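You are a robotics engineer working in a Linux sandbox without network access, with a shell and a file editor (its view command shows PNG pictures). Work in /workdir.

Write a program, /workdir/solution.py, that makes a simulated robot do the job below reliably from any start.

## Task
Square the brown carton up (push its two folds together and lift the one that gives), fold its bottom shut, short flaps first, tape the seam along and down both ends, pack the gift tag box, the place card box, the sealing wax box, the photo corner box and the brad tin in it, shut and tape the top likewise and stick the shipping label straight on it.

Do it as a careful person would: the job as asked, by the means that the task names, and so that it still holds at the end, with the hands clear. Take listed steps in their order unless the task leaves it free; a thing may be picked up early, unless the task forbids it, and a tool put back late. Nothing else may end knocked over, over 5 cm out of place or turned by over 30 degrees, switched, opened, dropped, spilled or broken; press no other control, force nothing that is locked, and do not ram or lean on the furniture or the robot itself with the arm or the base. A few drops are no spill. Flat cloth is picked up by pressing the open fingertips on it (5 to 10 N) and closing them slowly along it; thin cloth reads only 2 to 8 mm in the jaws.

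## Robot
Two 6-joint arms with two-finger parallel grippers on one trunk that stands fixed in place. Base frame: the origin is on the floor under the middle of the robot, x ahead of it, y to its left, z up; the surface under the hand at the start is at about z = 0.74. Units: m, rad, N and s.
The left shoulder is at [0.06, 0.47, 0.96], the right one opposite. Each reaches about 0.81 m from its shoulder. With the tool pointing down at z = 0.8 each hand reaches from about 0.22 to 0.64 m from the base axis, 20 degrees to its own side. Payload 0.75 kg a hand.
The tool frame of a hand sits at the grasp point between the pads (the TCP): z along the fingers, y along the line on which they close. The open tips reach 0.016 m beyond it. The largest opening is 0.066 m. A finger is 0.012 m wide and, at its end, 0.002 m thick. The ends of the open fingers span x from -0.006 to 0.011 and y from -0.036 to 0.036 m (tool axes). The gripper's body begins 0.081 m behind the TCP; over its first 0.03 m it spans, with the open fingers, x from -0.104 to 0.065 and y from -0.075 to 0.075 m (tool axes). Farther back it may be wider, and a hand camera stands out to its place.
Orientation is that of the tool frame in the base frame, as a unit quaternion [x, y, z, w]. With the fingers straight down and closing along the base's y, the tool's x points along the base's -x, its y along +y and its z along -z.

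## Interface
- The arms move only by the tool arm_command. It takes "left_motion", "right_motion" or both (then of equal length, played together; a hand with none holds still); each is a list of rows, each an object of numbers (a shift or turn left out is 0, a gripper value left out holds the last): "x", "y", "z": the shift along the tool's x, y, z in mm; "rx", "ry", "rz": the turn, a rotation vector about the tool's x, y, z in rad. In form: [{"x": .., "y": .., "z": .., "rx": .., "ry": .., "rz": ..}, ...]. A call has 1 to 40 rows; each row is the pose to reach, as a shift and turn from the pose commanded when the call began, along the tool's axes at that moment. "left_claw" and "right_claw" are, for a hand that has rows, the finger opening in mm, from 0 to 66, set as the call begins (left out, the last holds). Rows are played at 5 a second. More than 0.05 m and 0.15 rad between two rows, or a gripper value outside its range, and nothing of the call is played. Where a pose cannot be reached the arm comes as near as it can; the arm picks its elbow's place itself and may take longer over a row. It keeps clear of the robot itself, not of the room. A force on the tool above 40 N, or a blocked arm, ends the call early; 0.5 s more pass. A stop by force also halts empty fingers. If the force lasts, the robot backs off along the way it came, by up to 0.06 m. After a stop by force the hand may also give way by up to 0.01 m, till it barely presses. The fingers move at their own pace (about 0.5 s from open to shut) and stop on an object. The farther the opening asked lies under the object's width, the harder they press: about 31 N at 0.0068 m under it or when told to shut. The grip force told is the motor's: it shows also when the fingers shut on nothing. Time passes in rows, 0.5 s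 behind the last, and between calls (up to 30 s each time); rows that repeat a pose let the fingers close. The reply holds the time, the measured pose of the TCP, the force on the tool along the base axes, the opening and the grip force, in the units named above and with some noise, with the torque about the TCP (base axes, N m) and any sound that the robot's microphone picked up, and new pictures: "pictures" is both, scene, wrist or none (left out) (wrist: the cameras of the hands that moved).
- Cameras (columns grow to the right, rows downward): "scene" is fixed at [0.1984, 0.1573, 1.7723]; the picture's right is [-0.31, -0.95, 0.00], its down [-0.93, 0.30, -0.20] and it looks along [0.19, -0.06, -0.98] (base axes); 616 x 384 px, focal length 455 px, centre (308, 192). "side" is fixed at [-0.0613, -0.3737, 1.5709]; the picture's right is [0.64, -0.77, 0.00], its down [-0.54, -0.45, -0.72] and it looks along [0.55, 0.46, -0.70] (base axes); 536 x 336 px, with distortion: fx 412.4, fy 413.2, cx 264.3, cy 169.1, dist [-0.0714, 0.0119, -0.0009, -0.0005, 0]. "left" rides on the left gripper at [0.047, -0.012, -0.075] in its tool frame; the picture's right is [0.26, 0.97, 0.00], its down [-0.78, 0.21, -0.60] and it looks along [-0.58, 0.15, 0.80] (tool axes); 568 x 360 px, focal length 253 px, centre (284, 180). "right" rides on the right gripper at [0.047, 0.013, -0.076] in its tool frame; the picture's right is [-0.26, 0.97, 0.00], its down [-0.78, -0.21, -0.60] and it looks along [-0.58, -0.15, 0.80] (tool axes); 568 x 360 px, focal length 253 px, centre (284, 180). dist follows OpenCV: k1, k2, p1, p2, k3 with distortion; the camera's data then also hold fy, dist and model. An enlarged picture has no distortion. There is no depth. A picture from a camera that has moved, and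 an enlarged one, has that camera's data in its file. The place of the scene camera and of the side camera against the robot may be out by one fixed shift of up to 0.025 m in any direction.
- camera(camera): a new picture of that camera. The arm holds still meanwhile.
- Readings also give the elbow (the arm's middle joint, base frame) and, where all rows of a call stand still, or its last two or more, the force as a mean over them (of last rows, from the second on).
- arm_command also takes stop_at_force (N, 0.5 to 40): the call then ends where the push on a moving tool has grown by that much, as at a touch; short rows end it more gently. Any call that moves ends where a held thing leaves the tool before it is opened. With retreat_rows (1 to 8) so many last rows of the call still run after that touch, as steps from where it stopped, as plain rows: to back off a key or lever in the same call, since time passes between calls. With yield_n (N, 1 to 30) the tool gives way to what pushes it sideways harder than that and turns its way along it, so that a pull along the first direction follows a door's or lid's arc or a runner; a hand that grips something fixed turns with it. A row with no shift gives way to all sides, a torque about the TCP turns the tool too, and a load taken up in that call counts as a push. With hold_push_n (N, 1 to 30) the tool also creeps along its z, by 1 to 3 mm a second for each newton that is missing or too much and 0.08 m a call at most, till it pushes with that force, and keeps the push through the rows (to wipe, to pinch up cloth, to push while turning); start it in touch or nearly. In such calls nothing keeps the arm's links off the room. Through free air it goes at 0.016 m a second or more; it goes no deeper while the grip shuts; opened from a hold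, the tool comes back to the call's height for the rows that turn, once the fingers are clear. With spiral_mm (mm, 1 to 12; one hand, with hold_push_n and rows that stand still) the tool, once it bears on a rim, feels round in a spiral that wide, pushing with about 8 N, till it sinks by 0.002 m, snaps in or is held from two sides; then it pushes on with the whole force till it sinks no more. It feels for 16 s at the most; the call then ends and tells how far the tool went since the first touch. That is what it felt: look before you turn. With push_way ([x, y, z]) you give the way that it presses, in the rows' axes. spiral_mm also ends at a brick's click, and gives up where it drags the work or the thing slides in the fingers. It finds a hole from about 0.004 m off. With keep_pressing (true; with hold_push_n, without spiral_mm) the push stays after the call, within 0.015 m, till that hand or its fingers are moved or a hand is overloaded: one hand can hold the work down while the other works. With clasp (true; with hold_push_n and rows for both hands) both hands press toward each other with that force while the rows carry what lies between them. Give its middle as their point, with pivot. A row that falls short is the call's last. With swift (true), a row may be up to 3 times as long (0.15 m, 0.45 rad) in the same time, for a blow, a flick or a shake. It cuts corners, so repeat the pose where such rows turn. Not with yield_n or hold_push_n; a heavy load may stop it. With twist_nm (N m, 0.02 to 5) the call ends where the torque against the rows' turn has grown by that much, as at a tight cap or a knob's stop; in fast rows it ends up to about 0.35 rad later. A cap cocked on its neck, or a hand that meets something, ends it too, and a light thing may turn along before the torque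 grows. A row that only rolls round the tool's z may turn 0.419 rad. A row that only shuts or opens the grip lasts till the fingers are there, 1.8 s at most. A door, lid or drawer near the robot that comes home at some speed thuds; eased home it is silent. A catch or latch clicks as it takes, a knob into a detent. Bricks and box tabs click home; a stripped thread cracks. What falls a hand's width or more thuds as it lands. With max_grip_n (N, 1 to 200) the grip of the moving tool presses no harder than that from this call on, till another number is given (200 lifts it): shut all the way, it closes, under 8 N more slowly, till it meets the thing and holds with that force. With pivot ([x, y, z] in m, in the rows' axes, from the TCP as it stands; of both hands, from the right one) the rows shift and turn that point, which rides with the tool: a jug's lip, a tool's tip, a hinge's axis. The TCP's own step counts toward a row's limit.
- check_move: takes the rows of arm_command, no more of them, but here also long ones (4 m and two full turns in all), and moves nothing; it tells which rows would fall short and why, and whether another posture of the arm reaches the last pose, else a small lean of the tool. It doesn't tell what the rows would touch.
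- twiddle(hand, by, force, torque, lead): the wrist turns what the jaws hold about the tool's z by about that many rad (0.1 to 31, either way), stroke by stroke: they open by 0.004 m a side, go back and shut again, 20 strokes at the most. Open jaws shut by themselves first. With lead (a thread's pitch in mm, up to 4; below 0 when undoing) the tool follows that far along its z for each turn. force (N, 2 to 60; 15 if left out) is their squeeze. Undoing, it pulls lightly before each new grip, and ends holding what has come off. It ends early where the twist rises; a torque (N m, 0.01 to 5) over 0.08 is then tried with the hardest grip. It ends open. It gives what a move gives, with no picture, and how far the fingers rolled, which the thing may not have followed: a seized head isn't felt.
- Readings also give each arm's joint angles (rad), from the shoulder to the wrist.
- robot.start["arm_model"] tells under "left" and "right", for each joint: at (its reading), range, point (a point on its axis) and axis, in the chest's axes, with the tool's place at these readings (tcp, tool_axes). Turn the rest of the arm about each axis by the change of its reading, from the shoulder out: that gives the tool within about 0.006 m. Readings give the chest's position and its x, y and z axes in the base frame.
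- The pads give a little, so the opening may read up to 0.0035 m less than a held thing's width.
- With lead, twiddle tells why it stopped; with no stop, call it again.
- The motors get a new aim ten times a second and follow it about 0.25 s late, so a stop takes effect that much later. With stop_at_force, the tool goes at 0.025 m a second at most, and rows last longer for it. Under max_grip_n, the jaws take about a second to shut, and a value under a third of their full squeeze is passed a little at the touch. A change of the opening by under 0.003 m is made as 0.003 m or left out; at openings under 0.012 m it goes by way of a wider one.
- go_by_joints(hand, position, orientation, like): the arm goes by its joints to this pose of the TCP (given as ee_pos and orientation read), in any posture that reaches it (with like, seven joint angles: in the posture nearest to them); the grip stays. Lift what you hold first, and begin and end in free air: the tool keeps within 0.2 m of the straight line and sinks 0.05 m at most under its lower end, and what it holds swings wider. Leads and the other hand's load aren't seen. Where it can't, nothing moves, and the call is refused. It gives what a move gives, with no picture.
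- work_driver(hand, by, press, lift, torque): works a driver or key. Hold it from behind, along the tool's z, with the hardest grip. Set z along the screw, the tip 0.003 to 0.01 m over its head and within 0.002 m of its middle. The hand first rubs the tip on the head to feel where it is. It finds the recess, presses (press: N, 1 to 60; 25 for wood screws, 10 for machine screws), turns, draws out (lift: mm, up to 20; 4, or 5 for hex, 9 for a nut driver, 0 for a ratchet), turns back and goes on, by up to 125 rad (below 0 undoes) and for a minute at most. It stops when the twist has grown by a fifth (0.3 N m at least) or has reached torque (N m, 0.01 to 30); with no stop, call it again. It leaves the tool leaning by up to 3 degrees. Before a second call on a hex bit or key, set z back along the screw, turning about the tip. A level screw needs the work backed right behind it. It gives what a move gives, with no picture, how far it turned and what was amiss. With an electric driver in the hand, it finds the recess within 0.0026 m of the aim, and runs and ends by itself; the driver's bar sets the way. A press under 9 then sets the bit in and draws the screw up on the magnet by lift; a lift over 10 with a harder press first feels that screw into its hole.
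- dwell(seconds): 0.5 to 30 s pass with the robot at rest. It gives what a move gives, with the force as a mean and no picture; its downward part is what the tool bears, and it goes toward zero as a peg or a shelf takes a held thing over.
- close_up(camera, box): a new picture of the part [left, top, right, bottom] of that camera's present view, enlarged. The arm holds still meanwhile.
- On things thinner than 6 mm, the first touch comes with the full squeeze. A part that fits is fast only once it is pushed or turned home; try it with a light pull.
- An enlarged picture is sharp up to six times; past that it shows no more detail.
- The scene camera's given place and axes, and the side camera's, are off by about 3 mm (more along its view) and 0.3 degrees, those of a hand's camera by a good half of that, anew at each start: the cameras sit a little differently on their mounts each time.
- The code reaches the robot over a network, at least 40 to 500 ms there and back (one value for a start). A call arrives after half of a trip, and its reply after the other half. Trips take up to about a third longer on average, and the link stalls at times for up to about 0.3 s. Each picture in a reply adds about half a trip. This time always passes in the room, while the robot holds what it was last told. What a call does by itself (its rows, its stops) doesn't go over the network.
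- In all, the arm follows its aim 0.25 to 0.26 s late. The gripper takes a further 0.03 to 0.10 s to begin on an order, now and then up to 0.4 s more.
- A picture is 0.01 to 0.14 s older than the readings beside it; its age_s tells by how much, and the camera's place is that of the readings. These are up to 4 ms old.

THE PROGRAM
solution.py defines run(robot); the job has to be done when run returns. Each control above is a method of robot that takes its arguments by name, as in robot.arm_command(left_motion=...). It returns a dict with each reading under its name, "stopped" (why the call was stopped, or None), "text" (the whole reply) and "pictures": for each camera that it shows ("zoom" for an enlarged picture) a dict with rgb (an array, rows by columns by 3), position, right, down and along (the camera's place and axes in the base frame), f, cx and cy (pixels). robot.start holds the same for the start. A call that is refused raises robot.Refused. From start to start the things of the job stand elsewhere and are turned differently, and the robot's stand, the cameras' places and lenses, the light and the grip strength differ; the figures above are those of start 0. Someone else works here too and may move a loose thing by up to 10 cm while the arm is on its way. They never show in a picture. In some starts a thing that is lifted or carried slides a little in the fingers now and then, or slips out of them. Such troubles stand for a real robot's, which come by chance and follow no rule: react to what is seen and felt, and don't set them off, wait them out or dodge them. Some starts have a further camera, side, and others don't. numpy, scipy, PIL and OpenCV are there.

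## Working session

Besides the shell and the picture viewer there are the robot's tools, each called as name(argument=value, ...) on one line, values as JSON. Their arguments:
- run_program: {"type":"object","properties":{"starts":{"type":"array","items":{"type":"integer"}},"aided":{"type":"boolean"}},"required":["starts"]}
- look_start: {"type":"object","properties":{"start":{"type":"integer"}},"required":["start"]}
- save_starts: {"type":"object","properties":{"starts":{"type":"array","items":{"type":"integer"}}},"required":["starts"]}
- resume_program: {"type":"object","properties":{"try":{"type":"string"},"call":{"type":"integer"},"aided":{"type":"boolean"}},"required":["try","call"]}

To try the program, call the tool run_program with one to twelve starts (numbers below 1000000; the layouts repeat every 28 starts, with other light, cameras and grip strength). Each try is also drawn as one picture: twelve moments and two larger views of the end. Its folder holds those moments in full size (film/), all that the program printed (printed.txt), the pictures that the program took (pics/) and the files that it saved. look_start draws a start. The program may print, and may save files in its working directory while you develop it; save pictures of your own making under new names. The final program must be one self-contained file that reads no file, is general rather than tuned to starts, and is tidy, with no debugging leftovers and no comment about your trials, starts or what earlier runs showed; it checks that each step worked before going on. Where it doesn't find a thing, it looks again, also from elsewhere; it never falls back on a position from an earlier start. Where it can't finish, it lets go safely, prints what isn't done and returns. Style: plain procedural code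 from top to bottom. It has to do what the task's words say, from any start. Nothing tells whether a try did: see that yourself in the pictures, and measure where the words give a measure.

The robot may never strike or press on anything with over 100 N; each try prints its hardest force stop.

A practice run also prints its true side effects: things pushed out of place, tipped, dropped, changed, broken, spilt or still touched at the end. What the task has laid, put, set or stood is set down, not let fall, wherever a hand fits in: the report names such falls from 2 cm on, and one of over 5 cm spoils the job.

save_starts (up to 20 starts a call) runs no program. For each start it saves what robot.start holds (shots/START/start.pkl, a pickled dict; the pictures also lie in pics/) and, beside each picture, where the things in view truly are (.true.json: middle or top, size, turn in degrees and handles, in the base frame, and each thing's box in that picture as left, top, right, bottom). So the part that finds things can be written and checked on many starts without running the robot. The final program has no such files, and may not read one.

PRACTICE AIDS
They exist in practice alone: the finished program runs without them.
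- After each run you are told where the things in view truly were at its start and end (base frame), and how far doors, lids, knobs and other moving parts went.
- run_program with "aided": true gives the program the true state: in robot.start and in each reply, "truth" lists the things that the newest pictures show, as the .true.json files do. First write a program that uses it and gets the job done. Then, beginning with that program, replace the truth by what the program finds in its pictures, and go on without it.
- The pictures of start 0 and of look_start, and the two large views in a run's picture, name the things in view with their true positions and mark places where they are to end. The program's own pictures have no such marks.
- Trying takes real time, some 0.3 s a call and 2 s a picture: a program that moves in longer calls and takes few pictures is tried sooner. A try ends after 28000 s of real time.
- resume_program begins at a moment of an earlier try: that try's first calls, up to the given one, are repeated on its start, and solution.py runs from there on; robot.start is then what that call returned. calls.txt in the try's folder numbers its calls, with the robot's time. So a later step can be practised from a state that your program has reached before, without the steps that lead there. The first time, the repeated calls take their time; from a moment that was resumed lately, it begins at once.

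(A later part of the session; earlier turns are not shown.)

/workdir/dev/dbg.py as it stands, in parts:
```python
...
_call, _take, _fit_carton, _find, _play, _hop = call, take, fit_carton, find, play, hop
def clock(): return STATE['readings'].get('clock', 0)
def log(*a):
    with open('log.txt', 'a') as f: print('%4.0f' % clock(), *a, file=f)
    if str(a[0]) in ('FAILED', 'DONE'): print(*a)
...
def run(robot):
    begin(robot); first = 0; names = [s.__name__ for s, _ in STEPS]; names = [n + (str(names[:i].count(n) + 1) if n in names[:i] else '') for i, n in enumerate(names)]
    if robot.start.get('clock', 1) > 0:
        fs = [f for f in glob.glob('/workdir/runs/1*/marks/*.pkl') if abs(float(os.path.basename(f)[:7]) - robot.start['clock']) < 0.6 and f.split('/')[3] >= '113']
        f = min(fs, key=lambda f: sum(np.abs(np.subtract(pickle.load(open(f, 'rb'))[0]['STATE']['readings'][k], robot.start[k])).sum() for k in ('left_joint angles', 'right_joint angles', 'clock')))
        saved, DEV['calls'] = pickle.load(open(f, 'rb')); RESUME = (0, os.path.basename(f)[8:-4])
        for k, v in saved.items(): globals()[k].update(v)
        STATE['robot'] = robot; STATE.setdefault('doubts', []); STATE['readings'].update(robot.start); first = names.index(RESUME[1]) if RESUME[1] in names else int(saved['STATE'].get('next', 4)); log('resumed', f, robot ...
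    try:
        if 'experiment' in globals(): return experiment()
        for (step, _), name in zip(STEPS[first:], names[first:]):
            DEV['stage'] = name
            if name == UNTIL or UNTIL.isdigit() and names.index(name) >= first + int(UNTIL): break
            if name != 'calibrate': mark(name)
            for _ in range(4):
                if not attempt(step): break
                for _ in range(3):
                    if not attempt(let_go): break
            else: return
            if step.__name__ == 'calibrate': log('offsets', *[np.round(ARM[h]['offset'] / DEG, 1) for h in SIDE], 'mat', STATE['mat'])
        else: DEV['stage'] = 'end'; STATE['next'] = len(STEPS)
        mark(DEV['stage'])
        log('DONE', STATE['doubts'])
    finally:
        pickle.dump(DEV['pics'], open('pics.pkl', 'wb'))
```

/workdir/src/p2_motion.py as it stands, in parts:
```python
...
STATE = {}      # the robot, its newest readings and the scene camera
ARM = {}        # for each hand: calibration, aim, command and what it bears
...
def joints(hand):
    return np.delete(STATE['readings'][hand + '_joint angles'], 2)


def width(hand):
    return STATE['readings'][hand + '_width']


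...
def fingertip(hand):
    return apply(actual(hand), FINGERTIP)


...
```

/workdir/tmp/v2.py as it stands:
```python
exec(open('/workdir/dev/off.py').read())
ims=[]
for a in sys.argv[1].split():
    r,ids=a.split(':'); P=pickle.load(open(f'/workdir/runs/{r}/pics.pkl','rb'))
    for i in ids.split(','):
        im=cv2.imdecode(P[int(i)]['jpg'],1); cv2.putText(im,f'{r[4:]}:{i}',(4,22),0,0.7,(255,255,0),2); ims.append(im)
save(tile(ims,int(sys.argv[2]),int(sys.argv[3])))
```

View /workdir/tmp/a.png

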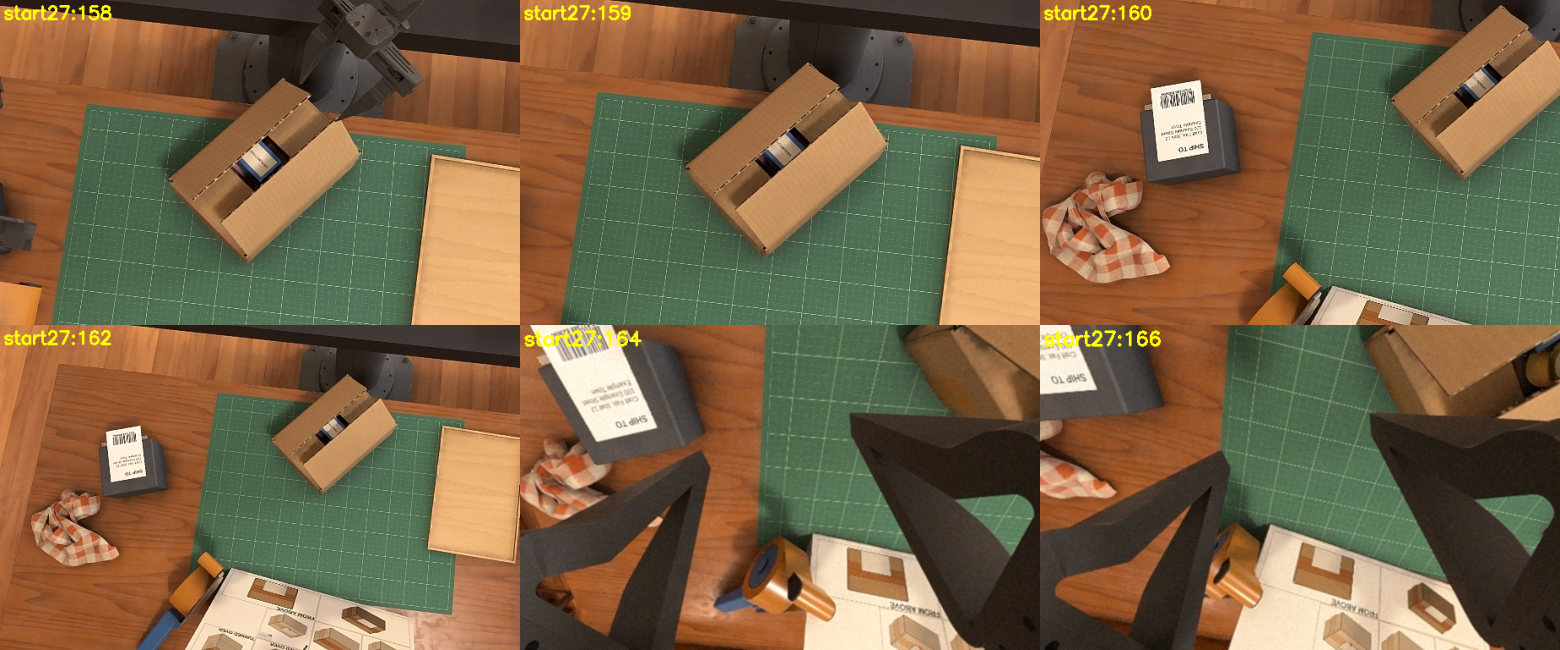

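```bash
cd /workdir && awk '$1>=618 && $1<=634' runs/119_start27/calls.txt | cut -c1-260; grep -c REFUSED runs/11[69]_start*/log.txt | tr '\n' ' ' | sed 's/runs.//g; s/.log.txt//g'; grep -h REFUSED runs/11[69]_start*/log.txt | cut -c28-200 | head -24
```

```text
618 1005.2 s close_up
619 1007.5 s go_by_joints
620 1009.5 s go_by_joints
621 1011.9 s arm_command
622 1012.0 s close_up
623 1014.0 s arm_command
624 1015.1 s arm_command
625 1016.3 s arm_command
626 1017.3 s go_by_joints
627 1018.9 s go_by_joints
628 1020.5 s go_by_joints
629 1022.7 s go_by_joints
630 1023.3 s go_by_joints
631 1024.4 s go_by_joints
632 1026.8 s arm_command
633 1028.0 s arm_command
634 1029.4 s arm_command
116_start0:0 116_start1:0 116_start10:0 116_start12:4 116_start13:1 116_start18:2 116_start19:0 116_start2:1 116_start5:0 116_start6:0 116_start8:0 116_start9:1 119_start16:0 119_start17:2 119_start19:0 119_start20:0 119_start21:3 119_start22:3 119_start23:1 119_start24:1 119_start25:0 119_start26:2 119_start27:3 119_start9:0 ight it found no way there; nothing moved [ 0.38  0.2   1.43  1.58 -0.47 -1.53] [ 0.32  0.21  0.    1.54  0.17 -0.58 -0.06]
eft it found no way there; nothing moved [-0.86 -0.31  1.99  0.02  1.26 -0.04] [ 0.8   0.15  0.    2.27 -1.42 -0.26  1.14]
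ight it found no way there; nothing moved [ 0.38  0.06  1.44  1.57 -0.47 -1.52] [ 0.34  0.16  0.    1.53  0.24 -0.63 -0.16]
ight it found no way there; nothing moved [ 0.23 -0.04  2.26  1.16  0.5   0.05] [ 1.24  0.22  0.    2.06  1.24 -0.59  0.72]
ight it found no way there; nothing moved [ 0.37  0.2   1.43  1.6  -0.44 -1.53] [ 0.32  0.25  0.    1.48  0.18 -0.55 -0.04]
ight it found no way there; nothing moved [-0.73  0.44  2.5   1.18  1.18  1.87] [-0.72  0.47  0.    2.49  1.19  1.17  1.84]
ight it found no way there; nothing moved [-0.73  0.42  2.51  1.17  1.18  1.88] [-0.73  0.47  0.    2.49  1.19  1.17  1.84]
ight it found no way there; nothing moved [ 0.34  0.2   1.42  1.69 -0.48 -1.52] [ 0.35  0.25  0.    1.47  0.28 -0.58 -0.03]
ight it found no way there; nothing moved [ 0.38  0.06  1.44  1.57 -0.46 -1.59] [ 0.37  0.17  0.    1.49  0.28 -0.57 -0.24]
ight it found no way there; nothing moved [ 0.38  0.2   1.43  1.57 -0.45 -1.53] [ 0.32  0.26  0.    1.48  0.14 -0.56 -0.03]
eft it found no way there; nothing moved [-0.84 -0.32  2.   -0.04  1.25  0.03] [ 0.6   0.14  0.    2.29 -1.67 -0.43  1.21]
ight it found no way there; nothing moved [ 0.36  0.21  1.41  1.64 -0.48 -1.54] [ 0.37  0.21  0.    1.53  0.32 -0.52 -0.14]
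ight it found no way there; nothing moved [ 0.36  0.21  1.41  1.63 -0.48 -1.53] [ 0.37  0.22  0.    1.53  0.3  -0.52 -0.12]
ight it found no way there; nothing moved [ 0.36  0.21  1.42  1.64 -0.48 -1.54] [ 0.37  0.22  0.    1.53  0.31 -0.52 -0.13]
ight it found no way there; nothing moved [ 0.39  0.2   1.43  1.57 -0.46 -1.55] [ 0.35  0.25  0.    1.47  0.13 -0.56 -0.04]
ight it found no way there; nothing moved [ 0.38  0.2   1.43  1.56 -0.45 -1.54] [ 0.35  0.25  0.    1.49  0.14 -0.56 -0.05]
ight it found no way there; nothing moved [ 0.38  0.2   1.43  1.55 -0.46 -1.53] [ 0.35  0.26  0.    1.48  0.13 -0.56 -0.04]
ight it found no way there; nothing moved [ 0.38  0.2   1.42  1.59 -0.41 -1.6 ] [ 0.32  0.24  0.    1.5   0.17 -0.53 -0.11]
ight it found no way there; nothing moved [ 0.88  0.32  2.14 -0.71 -0.31  0.58] [-0.86 -0.32  0.    1.98  0.01  1.28  0.05]
ight it found no way there; nothing moved [ 0.88  0.63  0.78 -0.1   1.3   0.1 ] [-0.83 -0.33  0.    2.01 -0.06  1.24  0.01]
eft it found no way there; nothing moved [-0.84 -0.31  1.98 -0.02  1.24  0.01] [ 0.59  0.03  0.    2.45 -1.56 -0.44  1.09]
ight it found no way there; nothing moved [ 0.74  0.02  1.82 -0.18 -0.16  0.16] [ 0.38  0.2   0.    1.42  1.55 -0.45 -1.58]
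ight it found no way there; nothing moved [ 0.38  0.2   1.43  1.57 -0.45 -1.58] [ 0.32  0.22  0.    1.52  0.17 -0.54 -0.11]
ight it found no way there; nothing moved [ 0.38  0.05  1.43  1.55 -0.45 -1.57] [ 0.3   0.12  0.    1.58  0.25 -0.62 -0.24]
```

```bash
cd /workdir && cat > tmp/extra.py <<'E'
def hop(hand, q, last_resort=False):
    t=clock(); _hop(hand, q, last_resort)
    if hand=='right' and len(ARM['right']['held']): log('NOTE hop', '%.1fs'%(clock()-t), np.round(joints('right'),2), np.round(fingertip('right')*1000), 'w%.1f F%.0f'%(width('right')*1000, STATE['readings']['right_grip_force']))
E
./mk 1
```

```text
(no output)
```

resume_program(try="119_start27", call=597, aided=true)

```text
start 27: the program crashed; ended at 975 s after 0 calls; force stops 0; side effects: none; picture: runs/122_start27/film.png
truly, at the start (base frame, m): brown carton middle [0.476, 0.025, 0.742], turned -91.0 degrees; gift tag box middle [0.568, 0.329, 0.759], turned -96.0 degrees; brown carton inside top [0.434, 0.026, 0.818], turned -91.0 degrees; place card box middle [0.564, 0.24, 0.76], turned -90.0 degrees; sealing wax box middle [0.434, 0.336, 0.757], turned -90.0 degrees; photo corner box middle [0.455, 0.245, 0.758], turned -96.0 degrees; brad tin middle [0.375, 0.248, 0.756], turned -93.0 degrees; shipping label middle [0.493, -0.509, 0.815], turned -73.0 degrees; order tray middle [0.482, 0.288, 0.745], turned -93.0 degrees; brown carton back bottom flap middle [0.386, -0.123, 0.751], turned to 0.0 degrees (shut 90.0, open 0.0); teal t-shirt middle [0.681, 0.523, 0.776], its own corners (two of the hem, then the upper outer ends) [[0.685, 0.444, 0.745], [0.677, 0.516, 0.745], [0.779, 0.572, 0.745], [0.604, 0.468, 0.745]], the middle of its top edge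 [0.704, 0.607, 0.749], 20% lying open; washing tub middle [0.69, 0.52, 0.775], turned 0.0 degrees; brown carton front bottom flap middle [0.39, 0.027, 0.742], turned to 0.0 degrees (shut 90.0, open 0.0); brown carton left bottom flap middle [0.394, 0.062, 0.748], turned to 0.0 degrees (shut 90.0, open 0.0); brown carton left wall middle [0.477, 0.06, 0.748], turned to 2.0 degrees (shut 90.0, open 0.0); brown carton back wall middle [0.473, -0.125, 0.751], turned to 178.0 degrees (shut 90.0, open 0.0)
truly, at the end (base frame, m): brown carton middle [0.351, -0.117, 0.79], turned 139.0 degrees; gift tag box middle [0.422, -0.063, 0.76], turned -39.0 degrees; brown carton inside top [0.401, -0.059, 0.748], turned 139.0 degrees; place card box middle [0.404, -0.055, 0.787], turned -39.0 degrees; sealing wax box middle [0.384, -0.032, 0.758], turned -40.0 degrees; photo corner box middle [0.384, -0.075, 0.815], turned -40.0 degrees; brad tin middle [0.421, -0.032, 0.813], turned -42.0 degrees; shipping label middle [0.493, -0.509, 0.815], turned -73.0 degrees; label feeder middle [0.518, -0.501, 0.777], turned -73.0 degrees
truly, parts that move: brown carton back bottom flap turns from 90 (shut) to 0 (open) degrees: 0 at the start, -1.5 to 90.4 on the way, 90 at the end; brown carton front bottom flap turns from 90 (shut) to 0 (open) degrees: 0 at the start, -1.4 to 90.4 on the way, 90.1 at the end; brown carton left bottom flap turns from 90 (shut) to 0 (open) degrees: 0 at the start, 0 to 160 on the way, 89.8 at the end; brown carton left wall turns from 90 (shut) to 0 (open) degrees: 2 at the start, 2 to 123.8 on the way, 87.4 at the end; brown carton back wall turns from 90 (shut) to 0 (open) degrees: 178 at the start, 56.2 to 178 on the way, 92.6 at the end; brown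 carton back top flap turns from 90 (shut) to 0 (open) degrees: 0 at the start, -0.9 to 88.1 on the way, 43.7 at the end; brown carton front top flap turns from 90 (shut) to 0 (open) degrees: 0 at the start, -0.7 to 90.2 on the way, 44.7 at the end; brown carton left top flap turns from 90 (shut) to 0 (open) degrees: 0 at the start, 0 to 168 on the way, 96.1 at the end
Traceback (most recent call last):
  File "solution.py", line 2243, in run
    f = min(fs, key=lambda f: sum(np.abs(np.subtract(pickle.load(open(f, 'rb'))[0]['STATE']['readings'][k], robot.start[k])).sum() for k in ('left_joint angles', 'right_joint angles', 'clock')))
ValueError: min() iterable argument is empty
```

```bash
cd /workdir && grep -E "NOTE|FAIL|grip|STOP|heard|REFUS" runs/122_start27/log.txt | cut -c1-150 | head -30
```

```text
grep: runs/122_start27/log.txt: No such file or directory
```

```bash
cd /workdir && cat > mc <<'E'
#!/usr/bin/env python3
import sys,glob,os
r='/workdir/runs/'+sys.argv[1]; C=[(int(l.split()[0]),float(l.split()[1])) for l in open(r+'/calls.txt') if l.split() and l.split()[0].isdigit()]
print(' '.join('%s:%d'%(os.path.basename(f)[8:-4],min(C,key=lambda c:abs(c[1]-float(os.path.basename(f)[:7])))[0]) for f in sorted(glob.glob(r+'/marks/*.pkl'))))
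E
chmod +x mc; ./mc 119_start27; awk '$1>=595 && $1<=600' runs/119_start27/calls.txt; ls runs/119_start27/marks | tail -2; grep -n REFUSED runs/119_start27/log.txt | cut -c1-60
```

```text
look_round:43 square_up:43 stand_on_top:74 fold_shut:91 lay_strip:162 turn_round:316 lay_strip2:340 stand_upright:416 pack:464 fold_shut2:554 lay_strip3:596
595 973.0 s go_by_joints
596 975.5 s go_by_joints
597 975.6 s close_up
598 975.9 s close_up
599 976.3 s close_up
600 976.6 s close_up
00896.6_fold_shut2.pkl
00975.5_lay_strip3.pkl
44: 348 REFUSED go_by_joints right it found no way there; no
88: 590 REFUSED go_by_joints right it found no way there; no
153:1017 REFUSED go_by_joints right it found no way there; n
```

resume_program(try="119_start27", call=596, aided=true)

```text
start 27: the program crashed; ended at 975 s after 0 calls; force stops 0; side effects: none; picture: runs/123_start27/film.png
truly, at the start (base frame, m): brown carton middle [0.476, 0.025, 0.742], turned -91.0 degrees; gift tag box middle [0.568, 0.329, 0.759], turned -96.0 degrees; brown carton inside top [0.434, 0.026, 0.818], turned -91.0 degrees; place card box middle [0.564, 0.24, 0.76], turned -90.0 degrees; sealing wax box middle [0.434, 0.336, 0.757], turned -90.0 degrees; photo corner box middle [0.455, 0.245, 0.758], turned -96.0 degrees; brad tin middle [0.375, 0.248, 0.756], turned -93.0 degrees; shipping label middle [0.493, -0.509, 0.815], turned -73.0 degrees; order tray middle [0.482, 0.288, 0.745], turned -93.0 degrees; brown carton back bottom flap middle [0.386, -0.123, 0.751], turned to 0.0 degrees (shut 90.0, open 0.0); teal t-shirt middle [0.681, 0.523, 0.776], its own corners (two of the hem, then the upper outer ends) [[0.685, 0.444, 0.745], [0.677, 0.516, 0.745], [0.779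, 0.572, 0.745], [0.604, 0.468, 0.745]], the middle of its top edge [0.704, 0.607, 0.749], 20% lying open; washing tub middle [0.69, 0.52, 0.775], turned 0.0 degrees; brown carton front bottom flap middle [0.39, 0.027, 0.742], turned to 0.0 degrees (shut 90.0, open 0.0); brown carton left bottom flap middle [0.394, 0.062, 0.748], turned to 0.0 degrees (shut 90.0, open 0.0); brown carton left wall middle [0.477, 0.06, 0.748], turned to 2.0 degrees (shut 90.0, open 0.0); brown carton back wall middle [0.473, -0.125, 0.751], turned to 178.0 degrees (shut 90.0, open 0.0)
truly, at the end (base frame, m): brown carton middle [0.351, -0.117, 0.79], turned 139.0 degrees; gift tag box middle [0.422, -0.063, 0.76], turned -39.0 degrees; brown carton inside top [0.401, -0.059, 0.748], turned 139.0 degrees; place card box middle [0.404, -0.055, 0.787], turned -39.0 degrees; sealing wax box middle [0.384, -0.032, 0.758], turned -40.0 degrees; photo corner box middle [0.384, -0.075, 0.815], turned -40.0 degrees; brad tin middle [0.421, -0.032, 0.813], turned -42.0 degrees; shipping label middle [0.493, -0.509, 0.815], turned -73.0 degrees; label feeder middle [0.518, -0.501, 0.777], turned -73.0 degrees
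truly, parts that move: brown carton back bottom flap turns from 90 (shut) to 0 (open) degrees: 0 at the start, -1.5 to 90.4 on the way, 90 at the end; brown carton front bottom flap turns from 90 (shut) to 0 (open) degrees: 0 at the start, -1.4 to 90.4 on the way, 90.1 at the end; brown carton left bottom flap turns from 90 (shut) to 0 (open) degrees: 0 at the start, 0 to 160 on the way, 89.8 at the end; brown carton left wall turns from 90 (shut) to 0 (open) degrees: 2 at the start, 2 to 123.8 on the way, 87.4 at the end; brown carton back wall turns from 90 (shut) to 0 (open) degrees: 178 at the start, 56.2 to 178 on the way, 92.6 at the end; brown carton back top flap turns from 90 (shut) to 0 (open) degrees: 0 at the start, -0.9 to 88.1 on the way, 43.7 at the end; brown carton front top flap turns from 90 (shut) to 0 (open) degrees: 0 at the start, -0.7 to 90.2 on the way, 44.7 at the end; brown carton left top flap turns from 90 (shut) to 0 (open) degrees: 0 at the start, 0 to 168 on the way, 96.1 at the end
Traceback (most recent call last):
  File "solution.py", line 2243, in run
    f = min(fs, key=lambda f: sum(np.abs(np.subtract(pickle.load(open(f, 'rb'))[0]['STATE']['readings'][k], robot.start[k])).sum() for k in ('left_joint angles', 'right_joint angles', 'clock')))
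ValueError: min() iterable argument is empty
```

```bash
cd /workdir && grep -E "NOTE|FAIL|grip|STOP|heard|REFUS" runs/123_start27/log.txt | cut -c1-150 | head -30
```

```text
grep: runs/123_start27/log.txt: No such file or directory
```

```bash
cd /workdir && sed -i "s/robot.start\['clock'\]) < 0.6/robot.start['clock']) < 6/; s/for k in ('left_joint angles', 'right_joint angles', 'clock')))/* w for k, w in (('left_joint angles', 100), ('right_joint angles', 100), ('clock', 0.2))))/" dev/dbg.py && ./mk 1 && grep -n "100), " dev/dbg.py | cut -c1-260
```

```text
97:        f = min(fs, key=lambda f: sum(np.abs(np.subtract(pickle.load(open(f, 'rb'))[0]['STATE']['readings'][k], robot.start[k])).sum() * w for k, w in (('left_joint angles', 100), ('right_joint angles', 100), ('clock', 0.2))))
```

resume_program(try="119_start27", call=596, aided=true)

```text
start 27: the program ran to its end; ended at 1101 s after 85 calls; force stops 0; side effects: none; picture: runs/124_start27/film.png
truly, at the start (base frame, m): brown carton middle [0.476, 0.025, 0.742], turned -91.0 degrees; gift tag box middle [0.568, 0.329, 0.759], turned -96.0 degrees; brown carton inside top [0.434, 0.026, 0.818], turned -91.0 degrees; place card box middle [0.564, 0.24, 0.76], turned -90.0 degrees; sealing wax box middle [0.434, 0.336, 0.757], turned -90.0 degrees; photo corner box middle [0.455, 0.245, 0.758], turned -96.0 degrees; brad tin middle [0.375, 0.248, 0.756], turned -93.0 degrees; shipping label middle [0.493, -0.509, 0.815], turned -73.0 degrees; order tray middle [0.482, 0.288, 0.745], turned -93.0 degrees; brown carton back bottom flap middle [0.386, -0.123, 0.751], turned to 0.0 degrees (shut 90.0, open 0.0); teal t-shirt middle [0.681, 0.523, 0.776], its own corners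 (two of the hem, then the upper outer ends) [[0.685, 0.444, 0.745], [0.677, 0.516, 0.745], [0.779, 0.572, 0.745], [0.604, 0.468, 0.745]], the middle of its top edge [0.704, 0.607, 0.749], 20% lying open; washing tub middle [0.69, 0.52, 0.775], turned 0.0 degrees; brown carton front bottom flap middle [0.39, 0.027, 0.742], turned to 0.0 degrees (shut 90.0, open 0.0); brown carton left bottom flap middle [0.394, 0.062, 0.748], turned to 0.0 degrees (shut 90.0, open 0.0); brown carton left wall middle [0.477, 0.06, 0.748], turned to 2.0 degrees (shut 90.0, open 0.0); brown carton back wall middle [0.473, -0.125, 0.751], turned to 178.0 degrees (shut 90.0, open 0.0)
truly, at the end (base frame, m): brown carton middle [0.351, -0.117, 0.79], turned 139.0 degrees; photo corner box middle [0.384, -0.075, 0.815], turned -39.0 degrees; shipping label middle [0.493, -0.509, 0.815], turned -73.0 degrees; label feeder middle [0.518, -0.501, 0.777], turned -73.0 degrees
truly, parts that move: brown carton back bottom flap turns from 90 (shut) to 0 (open) degrees: 0 at the start, 0 to 0 on the way, 0 at the end; brown carton front bottom flap turns from 90 (shut) to 0 (open) degrees: 0 at the start, 0 to 0 on the way, 0 at the end; brown carton left bottom flap turns from 90 (shut) to 0 (open) degrees: 0 at the start, 0 to 0 on the way, 0 at the end; brown carton left wall turns from 90 (shut) to 0 (open) degrees: 2 at the start, 2 to 87.4 on the way, 87.4 at the end; brown carton back wall turns from 90 (shut) to 0 (open) degrees: 178 at the start, 92.6 to 178 on the way, 92.6 at the end; brown carton left top flap turns from 90 (shut) to 0 (open) degrees: 96.1 at the start, 96.1 to 96.1 on the way, 96.1 at the end; brown carton front top flap turns from 90 (shut) to 0 (open) degrees: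 44.7 at the start, 44.7 to 90.5 on the way, 90.5 at the end; brown carton back top flap turns from 90 (shut) to 0 (open) degrees: 43.7 at the start, 43.7 to 90.5 on the way, 90.5 at the end
DONE []
```

```bash
cd /workdir && grep -E "resumed|NOTE|FAIL|grip|STOP|heard|REFUS" runs/124_start27/log.txt | cut -c1-150 | head -30
```

```text
 974 resumed /workdir/runs/119_start27/marks/00975.5_lay_strip3.pkl 974.5
 996 grip 4 F33 seat [ 1.6 -0.  -0.8  1.8] w21.9 roller [-211  270  -11] true [ 1.  -0.2 -0.4  1.1] [-214  271  -11]
 998 NOTE hop 2.2s [ 0.38  0.2   1.44  1.57  1.5  -1.57] [ 384. -111. 1221.] w21.9 F34
1000 NOTE hop 2.0s [ 0.38  0.2   1.44  1.57  0.46 -1.57] [ 592. -156. 1212.] w21.9 F33
1002 NOTE hop 1.8s [ 0.38  0.2   1.43  1.57 -0.44 -1.58] [ 662. -329. 1211.] w21.9 F33
1002 grip 6 F33 seat [ 1.2  0.  -0.4  0.3] w21.9 roller [-336   32  192] true [ 1.1 -0.4 -0.2  0.2] [-336   33  191]
1016 NOTE hop 1.0s [ 0.38  0.05  1.43  1.56 -0.45 -1.57] [ 623. -347. 1300.] w21.9 F32
1016 REFUSED go_by_joints right it found no way there; nothing moved [ 0.38  0.05  1.43  1.56 -0.45 -1.57] [ 0.3   0.13  0.    1.57  0.24 -0.63 -0.23]
1017 NOTE hop 1.6s [ 0.34  0.1   1.51  0.9  -0.53 -0.91] [ 633. -360. 1304.] w21.9 F32
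1019 NOTE hop 1.6s [ 0.3   0.14  1.57  0.24 -0.61 -0.23] [ 633. -325. 1300.] w21.9 F33
1019 NOTE hop 3.2s [ 0.3   0.14  1.57  0.24 -0.61 -0.23] [ 633. -325. 1300.] w21.9 F33
1021 NOTE hop 2.2s [ 0.23  0.22  1.71 -1.06 -0.76  1.11] [ 593. -213. 1145.] w21.9 F33
1022 NOTE hop 1.0s [ 0.23  0.38  1.72 -1.07 -0.77  1.12] [ 611. -208. 1054.] w21.9 F33
1024 grip 9 F32 seat [3.8 0.  6.2 1.1] w21.9 roller [-150  -10  -11] true [4.1 0.2 5.  1. ] [-151  -11  -10]
1030 heard: rip
1034 heard: rip
1039 grip 11 F33 seat [ 4.6 -0.   4.6  0.7] w21.9 roller [-110    0   37] true [ 4.5 -0.7  5.3 -0.1] [-112    1   36]
1044 heard: rip
1052 heard: rip, rip
1056 heard: snap
1056 grip 13 F34 seat [ 4.9 -0.   3.9  1.1] w21.9 roller [-66   0  61] true [ 3.9 -0.3  5.4  0.6] [-67   4  59]
1058 NOTE hop 2.6s [ 0.5   0.17  1.7   0.5  -0.47 -0.56] [ 614. -224. 1183.] w21.9 F34
1060 NOTE hop 2.0s [ 0.38  0.21  1.44  1.56 -0.44 -1.58] [ 666. -331. 1202.] w21.9 F33
1067 NOTE hop 0.9s [ 0.38  0.21  1.43  1.57 -0.45 -1.59] [ 666. -331. 1203.] w21.9 F33
1068 NOTE hop 1.8s [ 0.38  0.22  1.43  1.56  0.45 -1.58] [ 598. -157. 1202.] w21.9 F33
1070 NOTE hop 1.9s [ 0.38  0.22  1.43  1.57  1.5  -1.58] [ 388. -110. 1218.] w21.9 F33
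1070 grip 15 F33 seat [ 4.3 -0.   4.   3. ] w21.9 roller [-11  91 196] true [ 4.7 -0.5  4.6  1.6] [-12  90 195]
1075 NOTE hop 4.3s [-0.11  0.45  1.65  1.02  1.88 -2.12] [ 412. -333.  995.] w21.9 F33
1075 grip 17 F33 seat [ 4.4 -0.   4.3  3.1] w21.9 roller [-219  280  -14] true [ 4.  -0.7  4.3  1.5] [-222  279  -14]
```

```bash
cd /workdir && cat > tmp/g1.py <<'E'
import glob,re,numpy as np
np.set_printoptions(precision=0,suppress=True)
for d in sorted(glob.glob('/workdir/runs/11[369]_start*'), key=lambda d:(int(d.split('start')[-1]),d)):
    prev=None; o=[]; k=0; F=0
    for l in open(d+'/log.txt'):
        if 'tape gun right' in l: prev=np.array([0,0,2,1.]); k=0
        if ' grip ' in l and 'true' in l and prev is not None:
            s=[np.array(v.split(),float) for v in re.findall(r'\[([^\]]*)\]',l)][2]; dd=s-prev; F=re.search(r'F\d+',l)[0]
            if (np.abs(dd)>([8,8,9,7] if k==0 else [3,4,3.5,3.5])).any(): o.append('t%s k%d %s'%(l.split()[0],k,dd.round()))
            prev=s; k+=1
        if 'left the hand' in l: o.append('t%s k%d OUT'%(l.split()[0],k))
    print(d[14:].replace('_start',':'),F,' '.join(o))
E
python3 tmp/g1.py
```

```text
116:0 F30 t303 k1 [ 0. -1. -2.  8.] t339 k3 [-1. -1.  4.  0.] t362 k5 [ 0.  0. -2. -6.] t482 k1 [-0. -0. -2.  9.] t516 k3 [-0. -1.  4.  0.] t540 k5 [ 0. -0. -1. -5.] t918 k1 [ 1. -1. -2.  9.] t938 k2 [ 0. -0. -4. -0.] t977 k5 [ 0.  0.  0. -5.] t1097 k1 [ 0. -0. -2.  9.] t1156 k5 [ 0.  0. -1. -5.]
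113:1 F27 t1364 k5 [4. 0. 2. 1.]
116:1 F27 t1244 k5 [4. 0. 2. 1.]
116:2 F33 t1308 k4 [ 2.  1.  4. -0.]
113:3 F34 t643 k2 [3. 0. 7. 1.] t1169 k3 [ 1. -0. -4.  1.] t1348 k2 [-0. -1.  5.  1.]
113:4 F21 t331 k1 [ -0.   1.   2. -12.] t352 k2 [ 1. -0.  4.  2.] t368 k3 [ 0. -1. -5. -0.] t397 k5 [0. 0. 2. 8.] t403 k6 [ 0. -0. -2. -7.] t535 k1 [ 0.  2.  1. -5.] t557 k2 [ 0. -1.  5.  3.] t577 k3 [ 0. -1. -5. -0.] t606 k5 [ 0. -0.  1.  6.] t1061 k1 [  0.   1.  -1. -11.] t1082 k2 [ 0. -1.  5.  3.] t1101 k3 [ 3. -1. -4. -1.] t1129 k5 [-0. -0.  2.  7.] t1294 k1 [ 1.  2.  1. -8.] t1315 k2 [-0. -1.  4.  2.] t1334 k3 [ 3. -0. -5. -0.] t1363 k5 [-1. -0.  2.  7.]
116:5 F24 t368 k1 [ 0. -1. -1.  7.] t434 k5 [ 0.  0.  1. -6.] t563 k1 [ 0. -1. -0. 11.] t583 k2 [ 0.  1. -5. -2.] t603 k3 [ 0. -0.  4.  0.] t631 k5 [ 0.  0. -0. -6.] t637 k6 [ 0.  0.  4. -2.] t1058 k1 [ 1. -1. -2. 10.] t1080 k2 [-0.  1. -5. -2.] t1097 k3 [ 1. -0.  5.  0.] t1123 k5 [-0.  0.  0. -8.] t1128 k6 [ 0. -0.  4. -2.] t1261 k1 [-0. -1. -2. 10.] t1283 k2 [ 0.  0. -4. -2.] t1299 k3 [1. 0. 4. 1.] t1326 k5 [ 0.  0. -1. -7.] t1331 k6 [ 0. -0.  5. -2.]
113:6 F33 
116:6 F33 t584 k3 [ 4. -1.  5. -0.]
113:7 F33 t971 k3 [ 3. -0.  5. -0.] t995 k5 [ 3.  0.  4. -1.] t1164 k2 [-0. -0.  6.  1.]
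113:8 F32 t1622 k1 [-0.  2.  5. -7.] t1681 k5 [ 0. -1.  1.  6.] t1686 k6 [ 0. -0. -4.  1.] t1736 k1 [ 1.  2.  4. -6.] t1791 k5 [-0. -1.  1.  6.] t1796 k6 [-0.  0. -4. -0.] t1845 k1 [ 0.  2.  4. -6.] t1904 k5 [-0. -0.  1.  6.] t2016 k1 [ 1.  1.  2. -4.] t2075 k5 [ 0. -1.  1.  6.] t2130 k1 [ 0.  2.  3. -5.] t2164 k3 [ 0. -0. -4.  0.] t2187 k5 [0. 0. 1. 6.] t2192 k6 [ 0. -1. -4.  0.] t2242 k1 [ 0.  2.  3. -5.] t2298 k5 [-0. -0.  1.  6.] t2664 k1 [ 0.  2.  4. -5.] t2697 k3 [-0. -1. -4. -1.] t2722 k5 [ 0. -0.  1.  6.] t2727 k6 [ 0. -0. -4.  0.] t2777 k1 [ 0.  2.  4. -7.] t2834 k5 [-0. -1.  1.  6.] t2890 k1 [ 1.  1.  2. -6.] t2945 k5 [ 0. -1.  1.  6.] t2950 k6 [ 0.  0. -4.  0.] t3064 k1 [-0.  2.  6. -5.] t3123 k5 [ 0. -1.  0.  5.] t3179 k1 [ 0.  1.  4. -6.] t3236 k5 [ 0. -0.  1.  5.] t3292 k1 [ 0.  1.  3. -6.] t3324 k3 [ 0. -0. -5. -0.] t3349 k5 [-0. -1.  1.  5.] t3354 k6 [ 1.  0. -4.  1.]
116:8 F33 t273 k1 [-1.  1.  4. -4.] t308 k3 [ 0. -0. -4. -1.] t331 k5 [ 0. -1.  1.  5.] t386 k1 [-0.  2.  3. -5.] t444 k5 [ 1. -1.  1.  5.] t556 k1 [-0.  1.  4. -5.] t617 k5 [ 0. -1.  0.  5.] t670 k1 [ 0.  1.  4. -4.] t731 k5 [ 0. -1.  1.  5.] t736 k6 [ 0.  1. -4.  0.] t784 k1 [-0.  2.  3. -6.] t844 k5 [ 0. -1.  0.  4.] t1206 k1 [ 0.  1.  3. -4.] t1264 k5 [-0. -0.  1.  5.] t1395 k1 [-0.  2.  4. -5.] t1428 k3 [ 0. -2. -4. -0.] t1452 k5 [-0. -1.  1.  5.]
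113:9 F33 t329 k2 [ 5. -0.  5. -0.] t600 k4 [ 3.  0.  4. -0.]
116:9 F33 t490 k5 [2. 1. 5. 1.] t657 k5 [0. 1. 4. 1.]
119:9 F32 t949 k1 [-0.  0.  4. -1.]
113:10 0 
116:10 F33 t320 k1 [-0.  0.  5. -5.] t362 k3 [-0. -1. -4. -1.] t390 k5 [ 0. -1.  0.  5.] t456 k1 [ 0.  0.  4. -6.] t463 k2 [ 0. -2. -0.  7.] t521 k1 [ 0.  0.  4. -6.] t528 k2 [ 0. -2.  0.  7.] t587 k1 [-1.  1.  3. -7.] t594 k2 [ 4. -1.  3.  6.] t698 k1 [ 0.  1.  4. -7.] t740 k3 [-0. -1. -5. -1.] t768 k5 [4. 0. 4. 5.]
113:11 F33 t318 k1 [ 4.  1.  5. -0.] t401 k6 [ 5. -0.  4.  1.]
113:12 F32 
116:12 F32 t602 k1 [5. 1. 4. 3.]
116:13 F28 t258 k1 [ 0. -0. -0. -4.] t420 k1 [ 0.  0.  2. -4.] t835 k1 [-1.  0.  2. -5.] t888 k5 [-1. -0.  1.  4.] t1015 k1 [-0.  0.  1. -5.] t1070 k5 [ 5. -0.  3.  4.]
113:14 F33 t354 k1 [ 0. -0. -1. 12.] t375 k2 [ 0.  0. -5. -2.] t392 k3 [-0. -0.  4. -1.] t420 k5 [-0. -0. -0. -7.] t561 k1 [-0.  0. -1. 12.] t582 k2 [ 2. -0. -7. -2.] t602 k3 [ 0. -0.  5. -1.] t630 k5 [ 0.  0. -0. -7.] t1092 k1 [-0.  0. -0. 12.] t1114 k2 [ 0. -0. -6. -3.] t1131 k3 [-1.  0.  6. -1.] t1160 k5 [ 0. -0. -2. -7.] t1308 k1 [-0. -0. -0.  8.] t1329 k2 [ 1. -0. -5. -3.] t1349 k3 [ 0. -0.  6. -1.] t1377 k5 [ 0.  0. -0. -7.]
113:15 F22 t263 k1 [ 0.  2.  2. -4.] t433 k1 [-0.  1.  2. -4.] t867 k1 [ 1.  3.  0. -5.]
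119:16 F30 t343 k1 [ 1. -0.  0. -5.] t400 k5 [-0.  1.  1.  4.] t516 k1 [ 0. -0.  2. -6.] t953 k1 [-0.  0.  1. -5.] t1012 k5 [ 0.  0. -1.  4.] t1150 k1 [-0.  0. -0. -6.]
119:17 F20 t1149 k3 [ 3. -0. -0. -0.]
116:18 F33 t280 k2 [ 3. -1.  1. -0.] t405 k0 [-8.  0.  3. 17.] t454 k1 [4. 0. 2. 0.] t511 k5 [ 3. -0.  6.  1.] t873 k0 [-14.   1.  10.  26.]
116:19 F28 t732 k5 [ 5.  1.  1. -1.] t850 k2 [ 3. -0.  4. -1.]
119:19 F28 t737 k0 [-18.   1.  16.  27.] t800 k2 [4. 1. 4. 0.] t904 k1 [ 3. -1.  2. -0.]
119:20 F26 t335 k1 [-0. -0.  0.  7.] t523 k1 [ 0. -0.  1.  6.] t1033 k1 [-0. -1.  2.  7.] t1051 k2 [ 1.  1. -5. -2.] t1093 k5 [-0. -0.  1. -4.] t1236 k1 [ 0. -1.  0.  7.]
119:21 F33 t1010 k1 [-1. -0.  5. -2.]
119:22 F33 t314 k0 [-13.   2.  13.  18.] t470 k1 [ 2. -1.  2.  5.] t574 k0 OUT t796 k1 [-0. -1.  0.  4.] t852 k5 [ 4.  2.  4. -2.] t903 k1 [-0. -1. -0.  4.] t1013 k1 [ 0. -1. -1.  4.] t1433 k1 [ 5. -1.  2.  4.] t1538 k1 [ 1. -1. -1.  4.] t1701 k5 [ 4.  1.  2. -2.] t1917 k1 [ 7. -1.  7.  3.] t2022 k1 [-0. -1. -0.  4.]
119:23 F33 
119:24 F34 t653 k1 [ 0.  1.  3. -4.] t689 k3 [ 0. -1. -4. -0.] t1274 k1 [-1.  1.  1. -5.] t1335 k5 [ 0. -1.  2.  4.] t1474 k1 [-0.  1.  1. -4.]
119:25 F27 t354 k1 [ 0.  0.  0. -7.] t389 k3 [ 0. -2. -4. -0.] t414 k5 [0. 0. 1. 5.] t475 k1 [ 0.  1.  1. -5.] t511 k3 [ 1. -1. -6. -0.] t536 k5 [0. 1. 1. 5.] t595 k1 [ 0. -0.  1. -7.] t632 k3 [ 0. -2. -5. -0.] t656 k5 [0. 1. 0. 4.] t714 k1 [ 0.  0.  2. -5.] t719 k2 [ 0. -1. -1.  7.] t772 k1 [-0.  0.  1. -8.] t778 k2 [ 0. -0.  0.  7.] t830 k1 [-0.  0.  0. -6.] t836 k2 [-0. -1.  0.  7.] t949 k1 [-0.  0. -0. -5.] t968 k2 [-0. -0.  4.  3.] t986 k3 [ 0. -1. -6.  0.] t1012 k5 [-0.  1.  1.  5.] t1072 k1 [ 0.  0.  1. -8.] t1090 k2 [0. 0. 5. 3.] t1109 k3 [ 0. -1. -5.  1.] t1135 k5 [0. 1. 0. 5.] t1194 k1 [ 0.  1.  1. -8.]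 t1212 k2 [ 0. -0.  4.  3.] t1229 k3 [ 0. -2. -5.  0.] t1255 k5 [-0. -0.  1.  5.] t1316 k1 [ 1. -0.  0. -7.] t1321 k2 [-1.  0.  1.  8.] t1378 k1 [-0.  1.  0. -6.] t1384 k2 [-0. -1.  0.  8.] t1436 k1 [-0.  0.  2. -6.] t1442 k2 [ 0. -0. -1.  8.]
119:26 F28 t447 k1 [-0. -0.  2.  4.] t1088 k2 [ 0.  0. -4. -0.]
119:27 F33 t301 k1 [ 5. -0.  6. -1.] t639 k5 [ 3. -0.  1.  1.] t1027 k2 OUT
```

```bash
cd /workdir && sed -n '/MARK stick_label/,$p' runs/119_start22/log.txt | cut -c1-130 | head -14; awk '$1>2105' runs/119_start22/moves.txt | cut -c1-110 | head -14; N=$(sed -n '/MARK stick_label/,$p' runs/119_start22/log.txt | grep -m1 "label scene" | awk '{print $4}'); python3 tmp/v2.py "119_start22:$((N+1)),$((N+3)),$((N+4)),$((N+5)),$((N+6)),$((N+9))" 3 500
```

```text
2101 MARK stick_label call 1414 real 1587
2101 label scene 404 [ 396 -459] 16.0 m0.89
2101 label scene 405 [ 396 -459] 15.5 m0.85
2110 label scene 406 [ 396 -459] 15.2 m0.78
2110 label scene 407 [ 395 -459] 15.2 m0.85
2119 label scene 408 [ 428 -482] 111.5 m0.60
2123 label scene 409 [ 395 -443] 15.2 m0.22
2123 label scene 410 [ 398 -456] 15.2 m0.23
2123 label scene 411 [ 395 -448] 16.8 m0.22
2123 label scene 412 [ 399 -459] 16.2 m0.23
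2128 label right 413 [ 400 -462] 16.2 m0.15
2130 label right 414 [ 402 -463] 15.8 m0.07
2132 label right 415 [ 402 -459] 23.2 m0.14
2135 label right 416 [ 403 -462] 19.2 m0.07
2106.3 1419 r [ 349 -527  915] err [-0.9  0.8 -1.9] push [0. 0. 0.] F [-1. -0.  3.] w20.0
2108.1 1420 r [ 350 -524  815] err [-0.9 -0.6 -2. ] push [0. 0. 0.] F [-5.  3.  6.] w20.0
2108.8 1421 r [ 350 -524  815] err [ 1.3 -1.5 -0.2] push [0. 0. 0.] F [-2.  1. -6.] w20.0
2109.6 1422 r [ 350 -524  815] err [ 1.1 -0.5  2.5] push [0. 0. 0.] F [ 5. -5. -7.] w20.0
2110.3 1423 r [ 350 -524  815] err [-1.7  2.2 -1.5] push [0. 0. 0.] F [ 2. -2.  4.] w20.0
2112.1 1426 r [ 355 -493  815] err [-1.8  1.3 -1.6] push [0. 0. 0.] F [ 6. -5. -8.] w20.0
2112.8 1427 r [ 355 -493  815] err [ 0.4 -0.4  0.8] push [0. 0. 0.] F [-2.  3. -6.] w20.0
2114.2 1428 r [ 355 -493  815] err [1.4 0.1 5.1] push [0. 0. 0.] F [-4.  4. -1.] w0.0
2119.0 1429 r [ 374 -487 1015] err [ 0.3  0.3 -1.8] push [0. 0. 0.] F [ 0.  0. -7.] w0.0
2127.7 1438 r [ 376 -459  970] err [-0.  -0.6 -1. ] push [0. 0. 0.] F [-8.  0. -2.] w65.6
2129.9 1441 r [ 380 -462  970] err [-0.  -0.9 -0.9] push [0. 0. 0.] F [-9.  1. -3.] w65.6
2132.2 1444 r [ 376 -384  970] err [ 0.7 -0.9 -0.7] push [0. 0. 0.] F [-9. -4. -3.] w65.6
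2134.7 1447 r [ 382 -460  970] err [-1.  -0.9 -0.2] push [0. 0. 0.] F [12.  2.  1.] w65.6
2137.0 1450 r [ 376 -535  970] err [-1.2 -0.2 -0.3] push [0. 0. 0.] F [ 9. -1. -0.] w65.6
```

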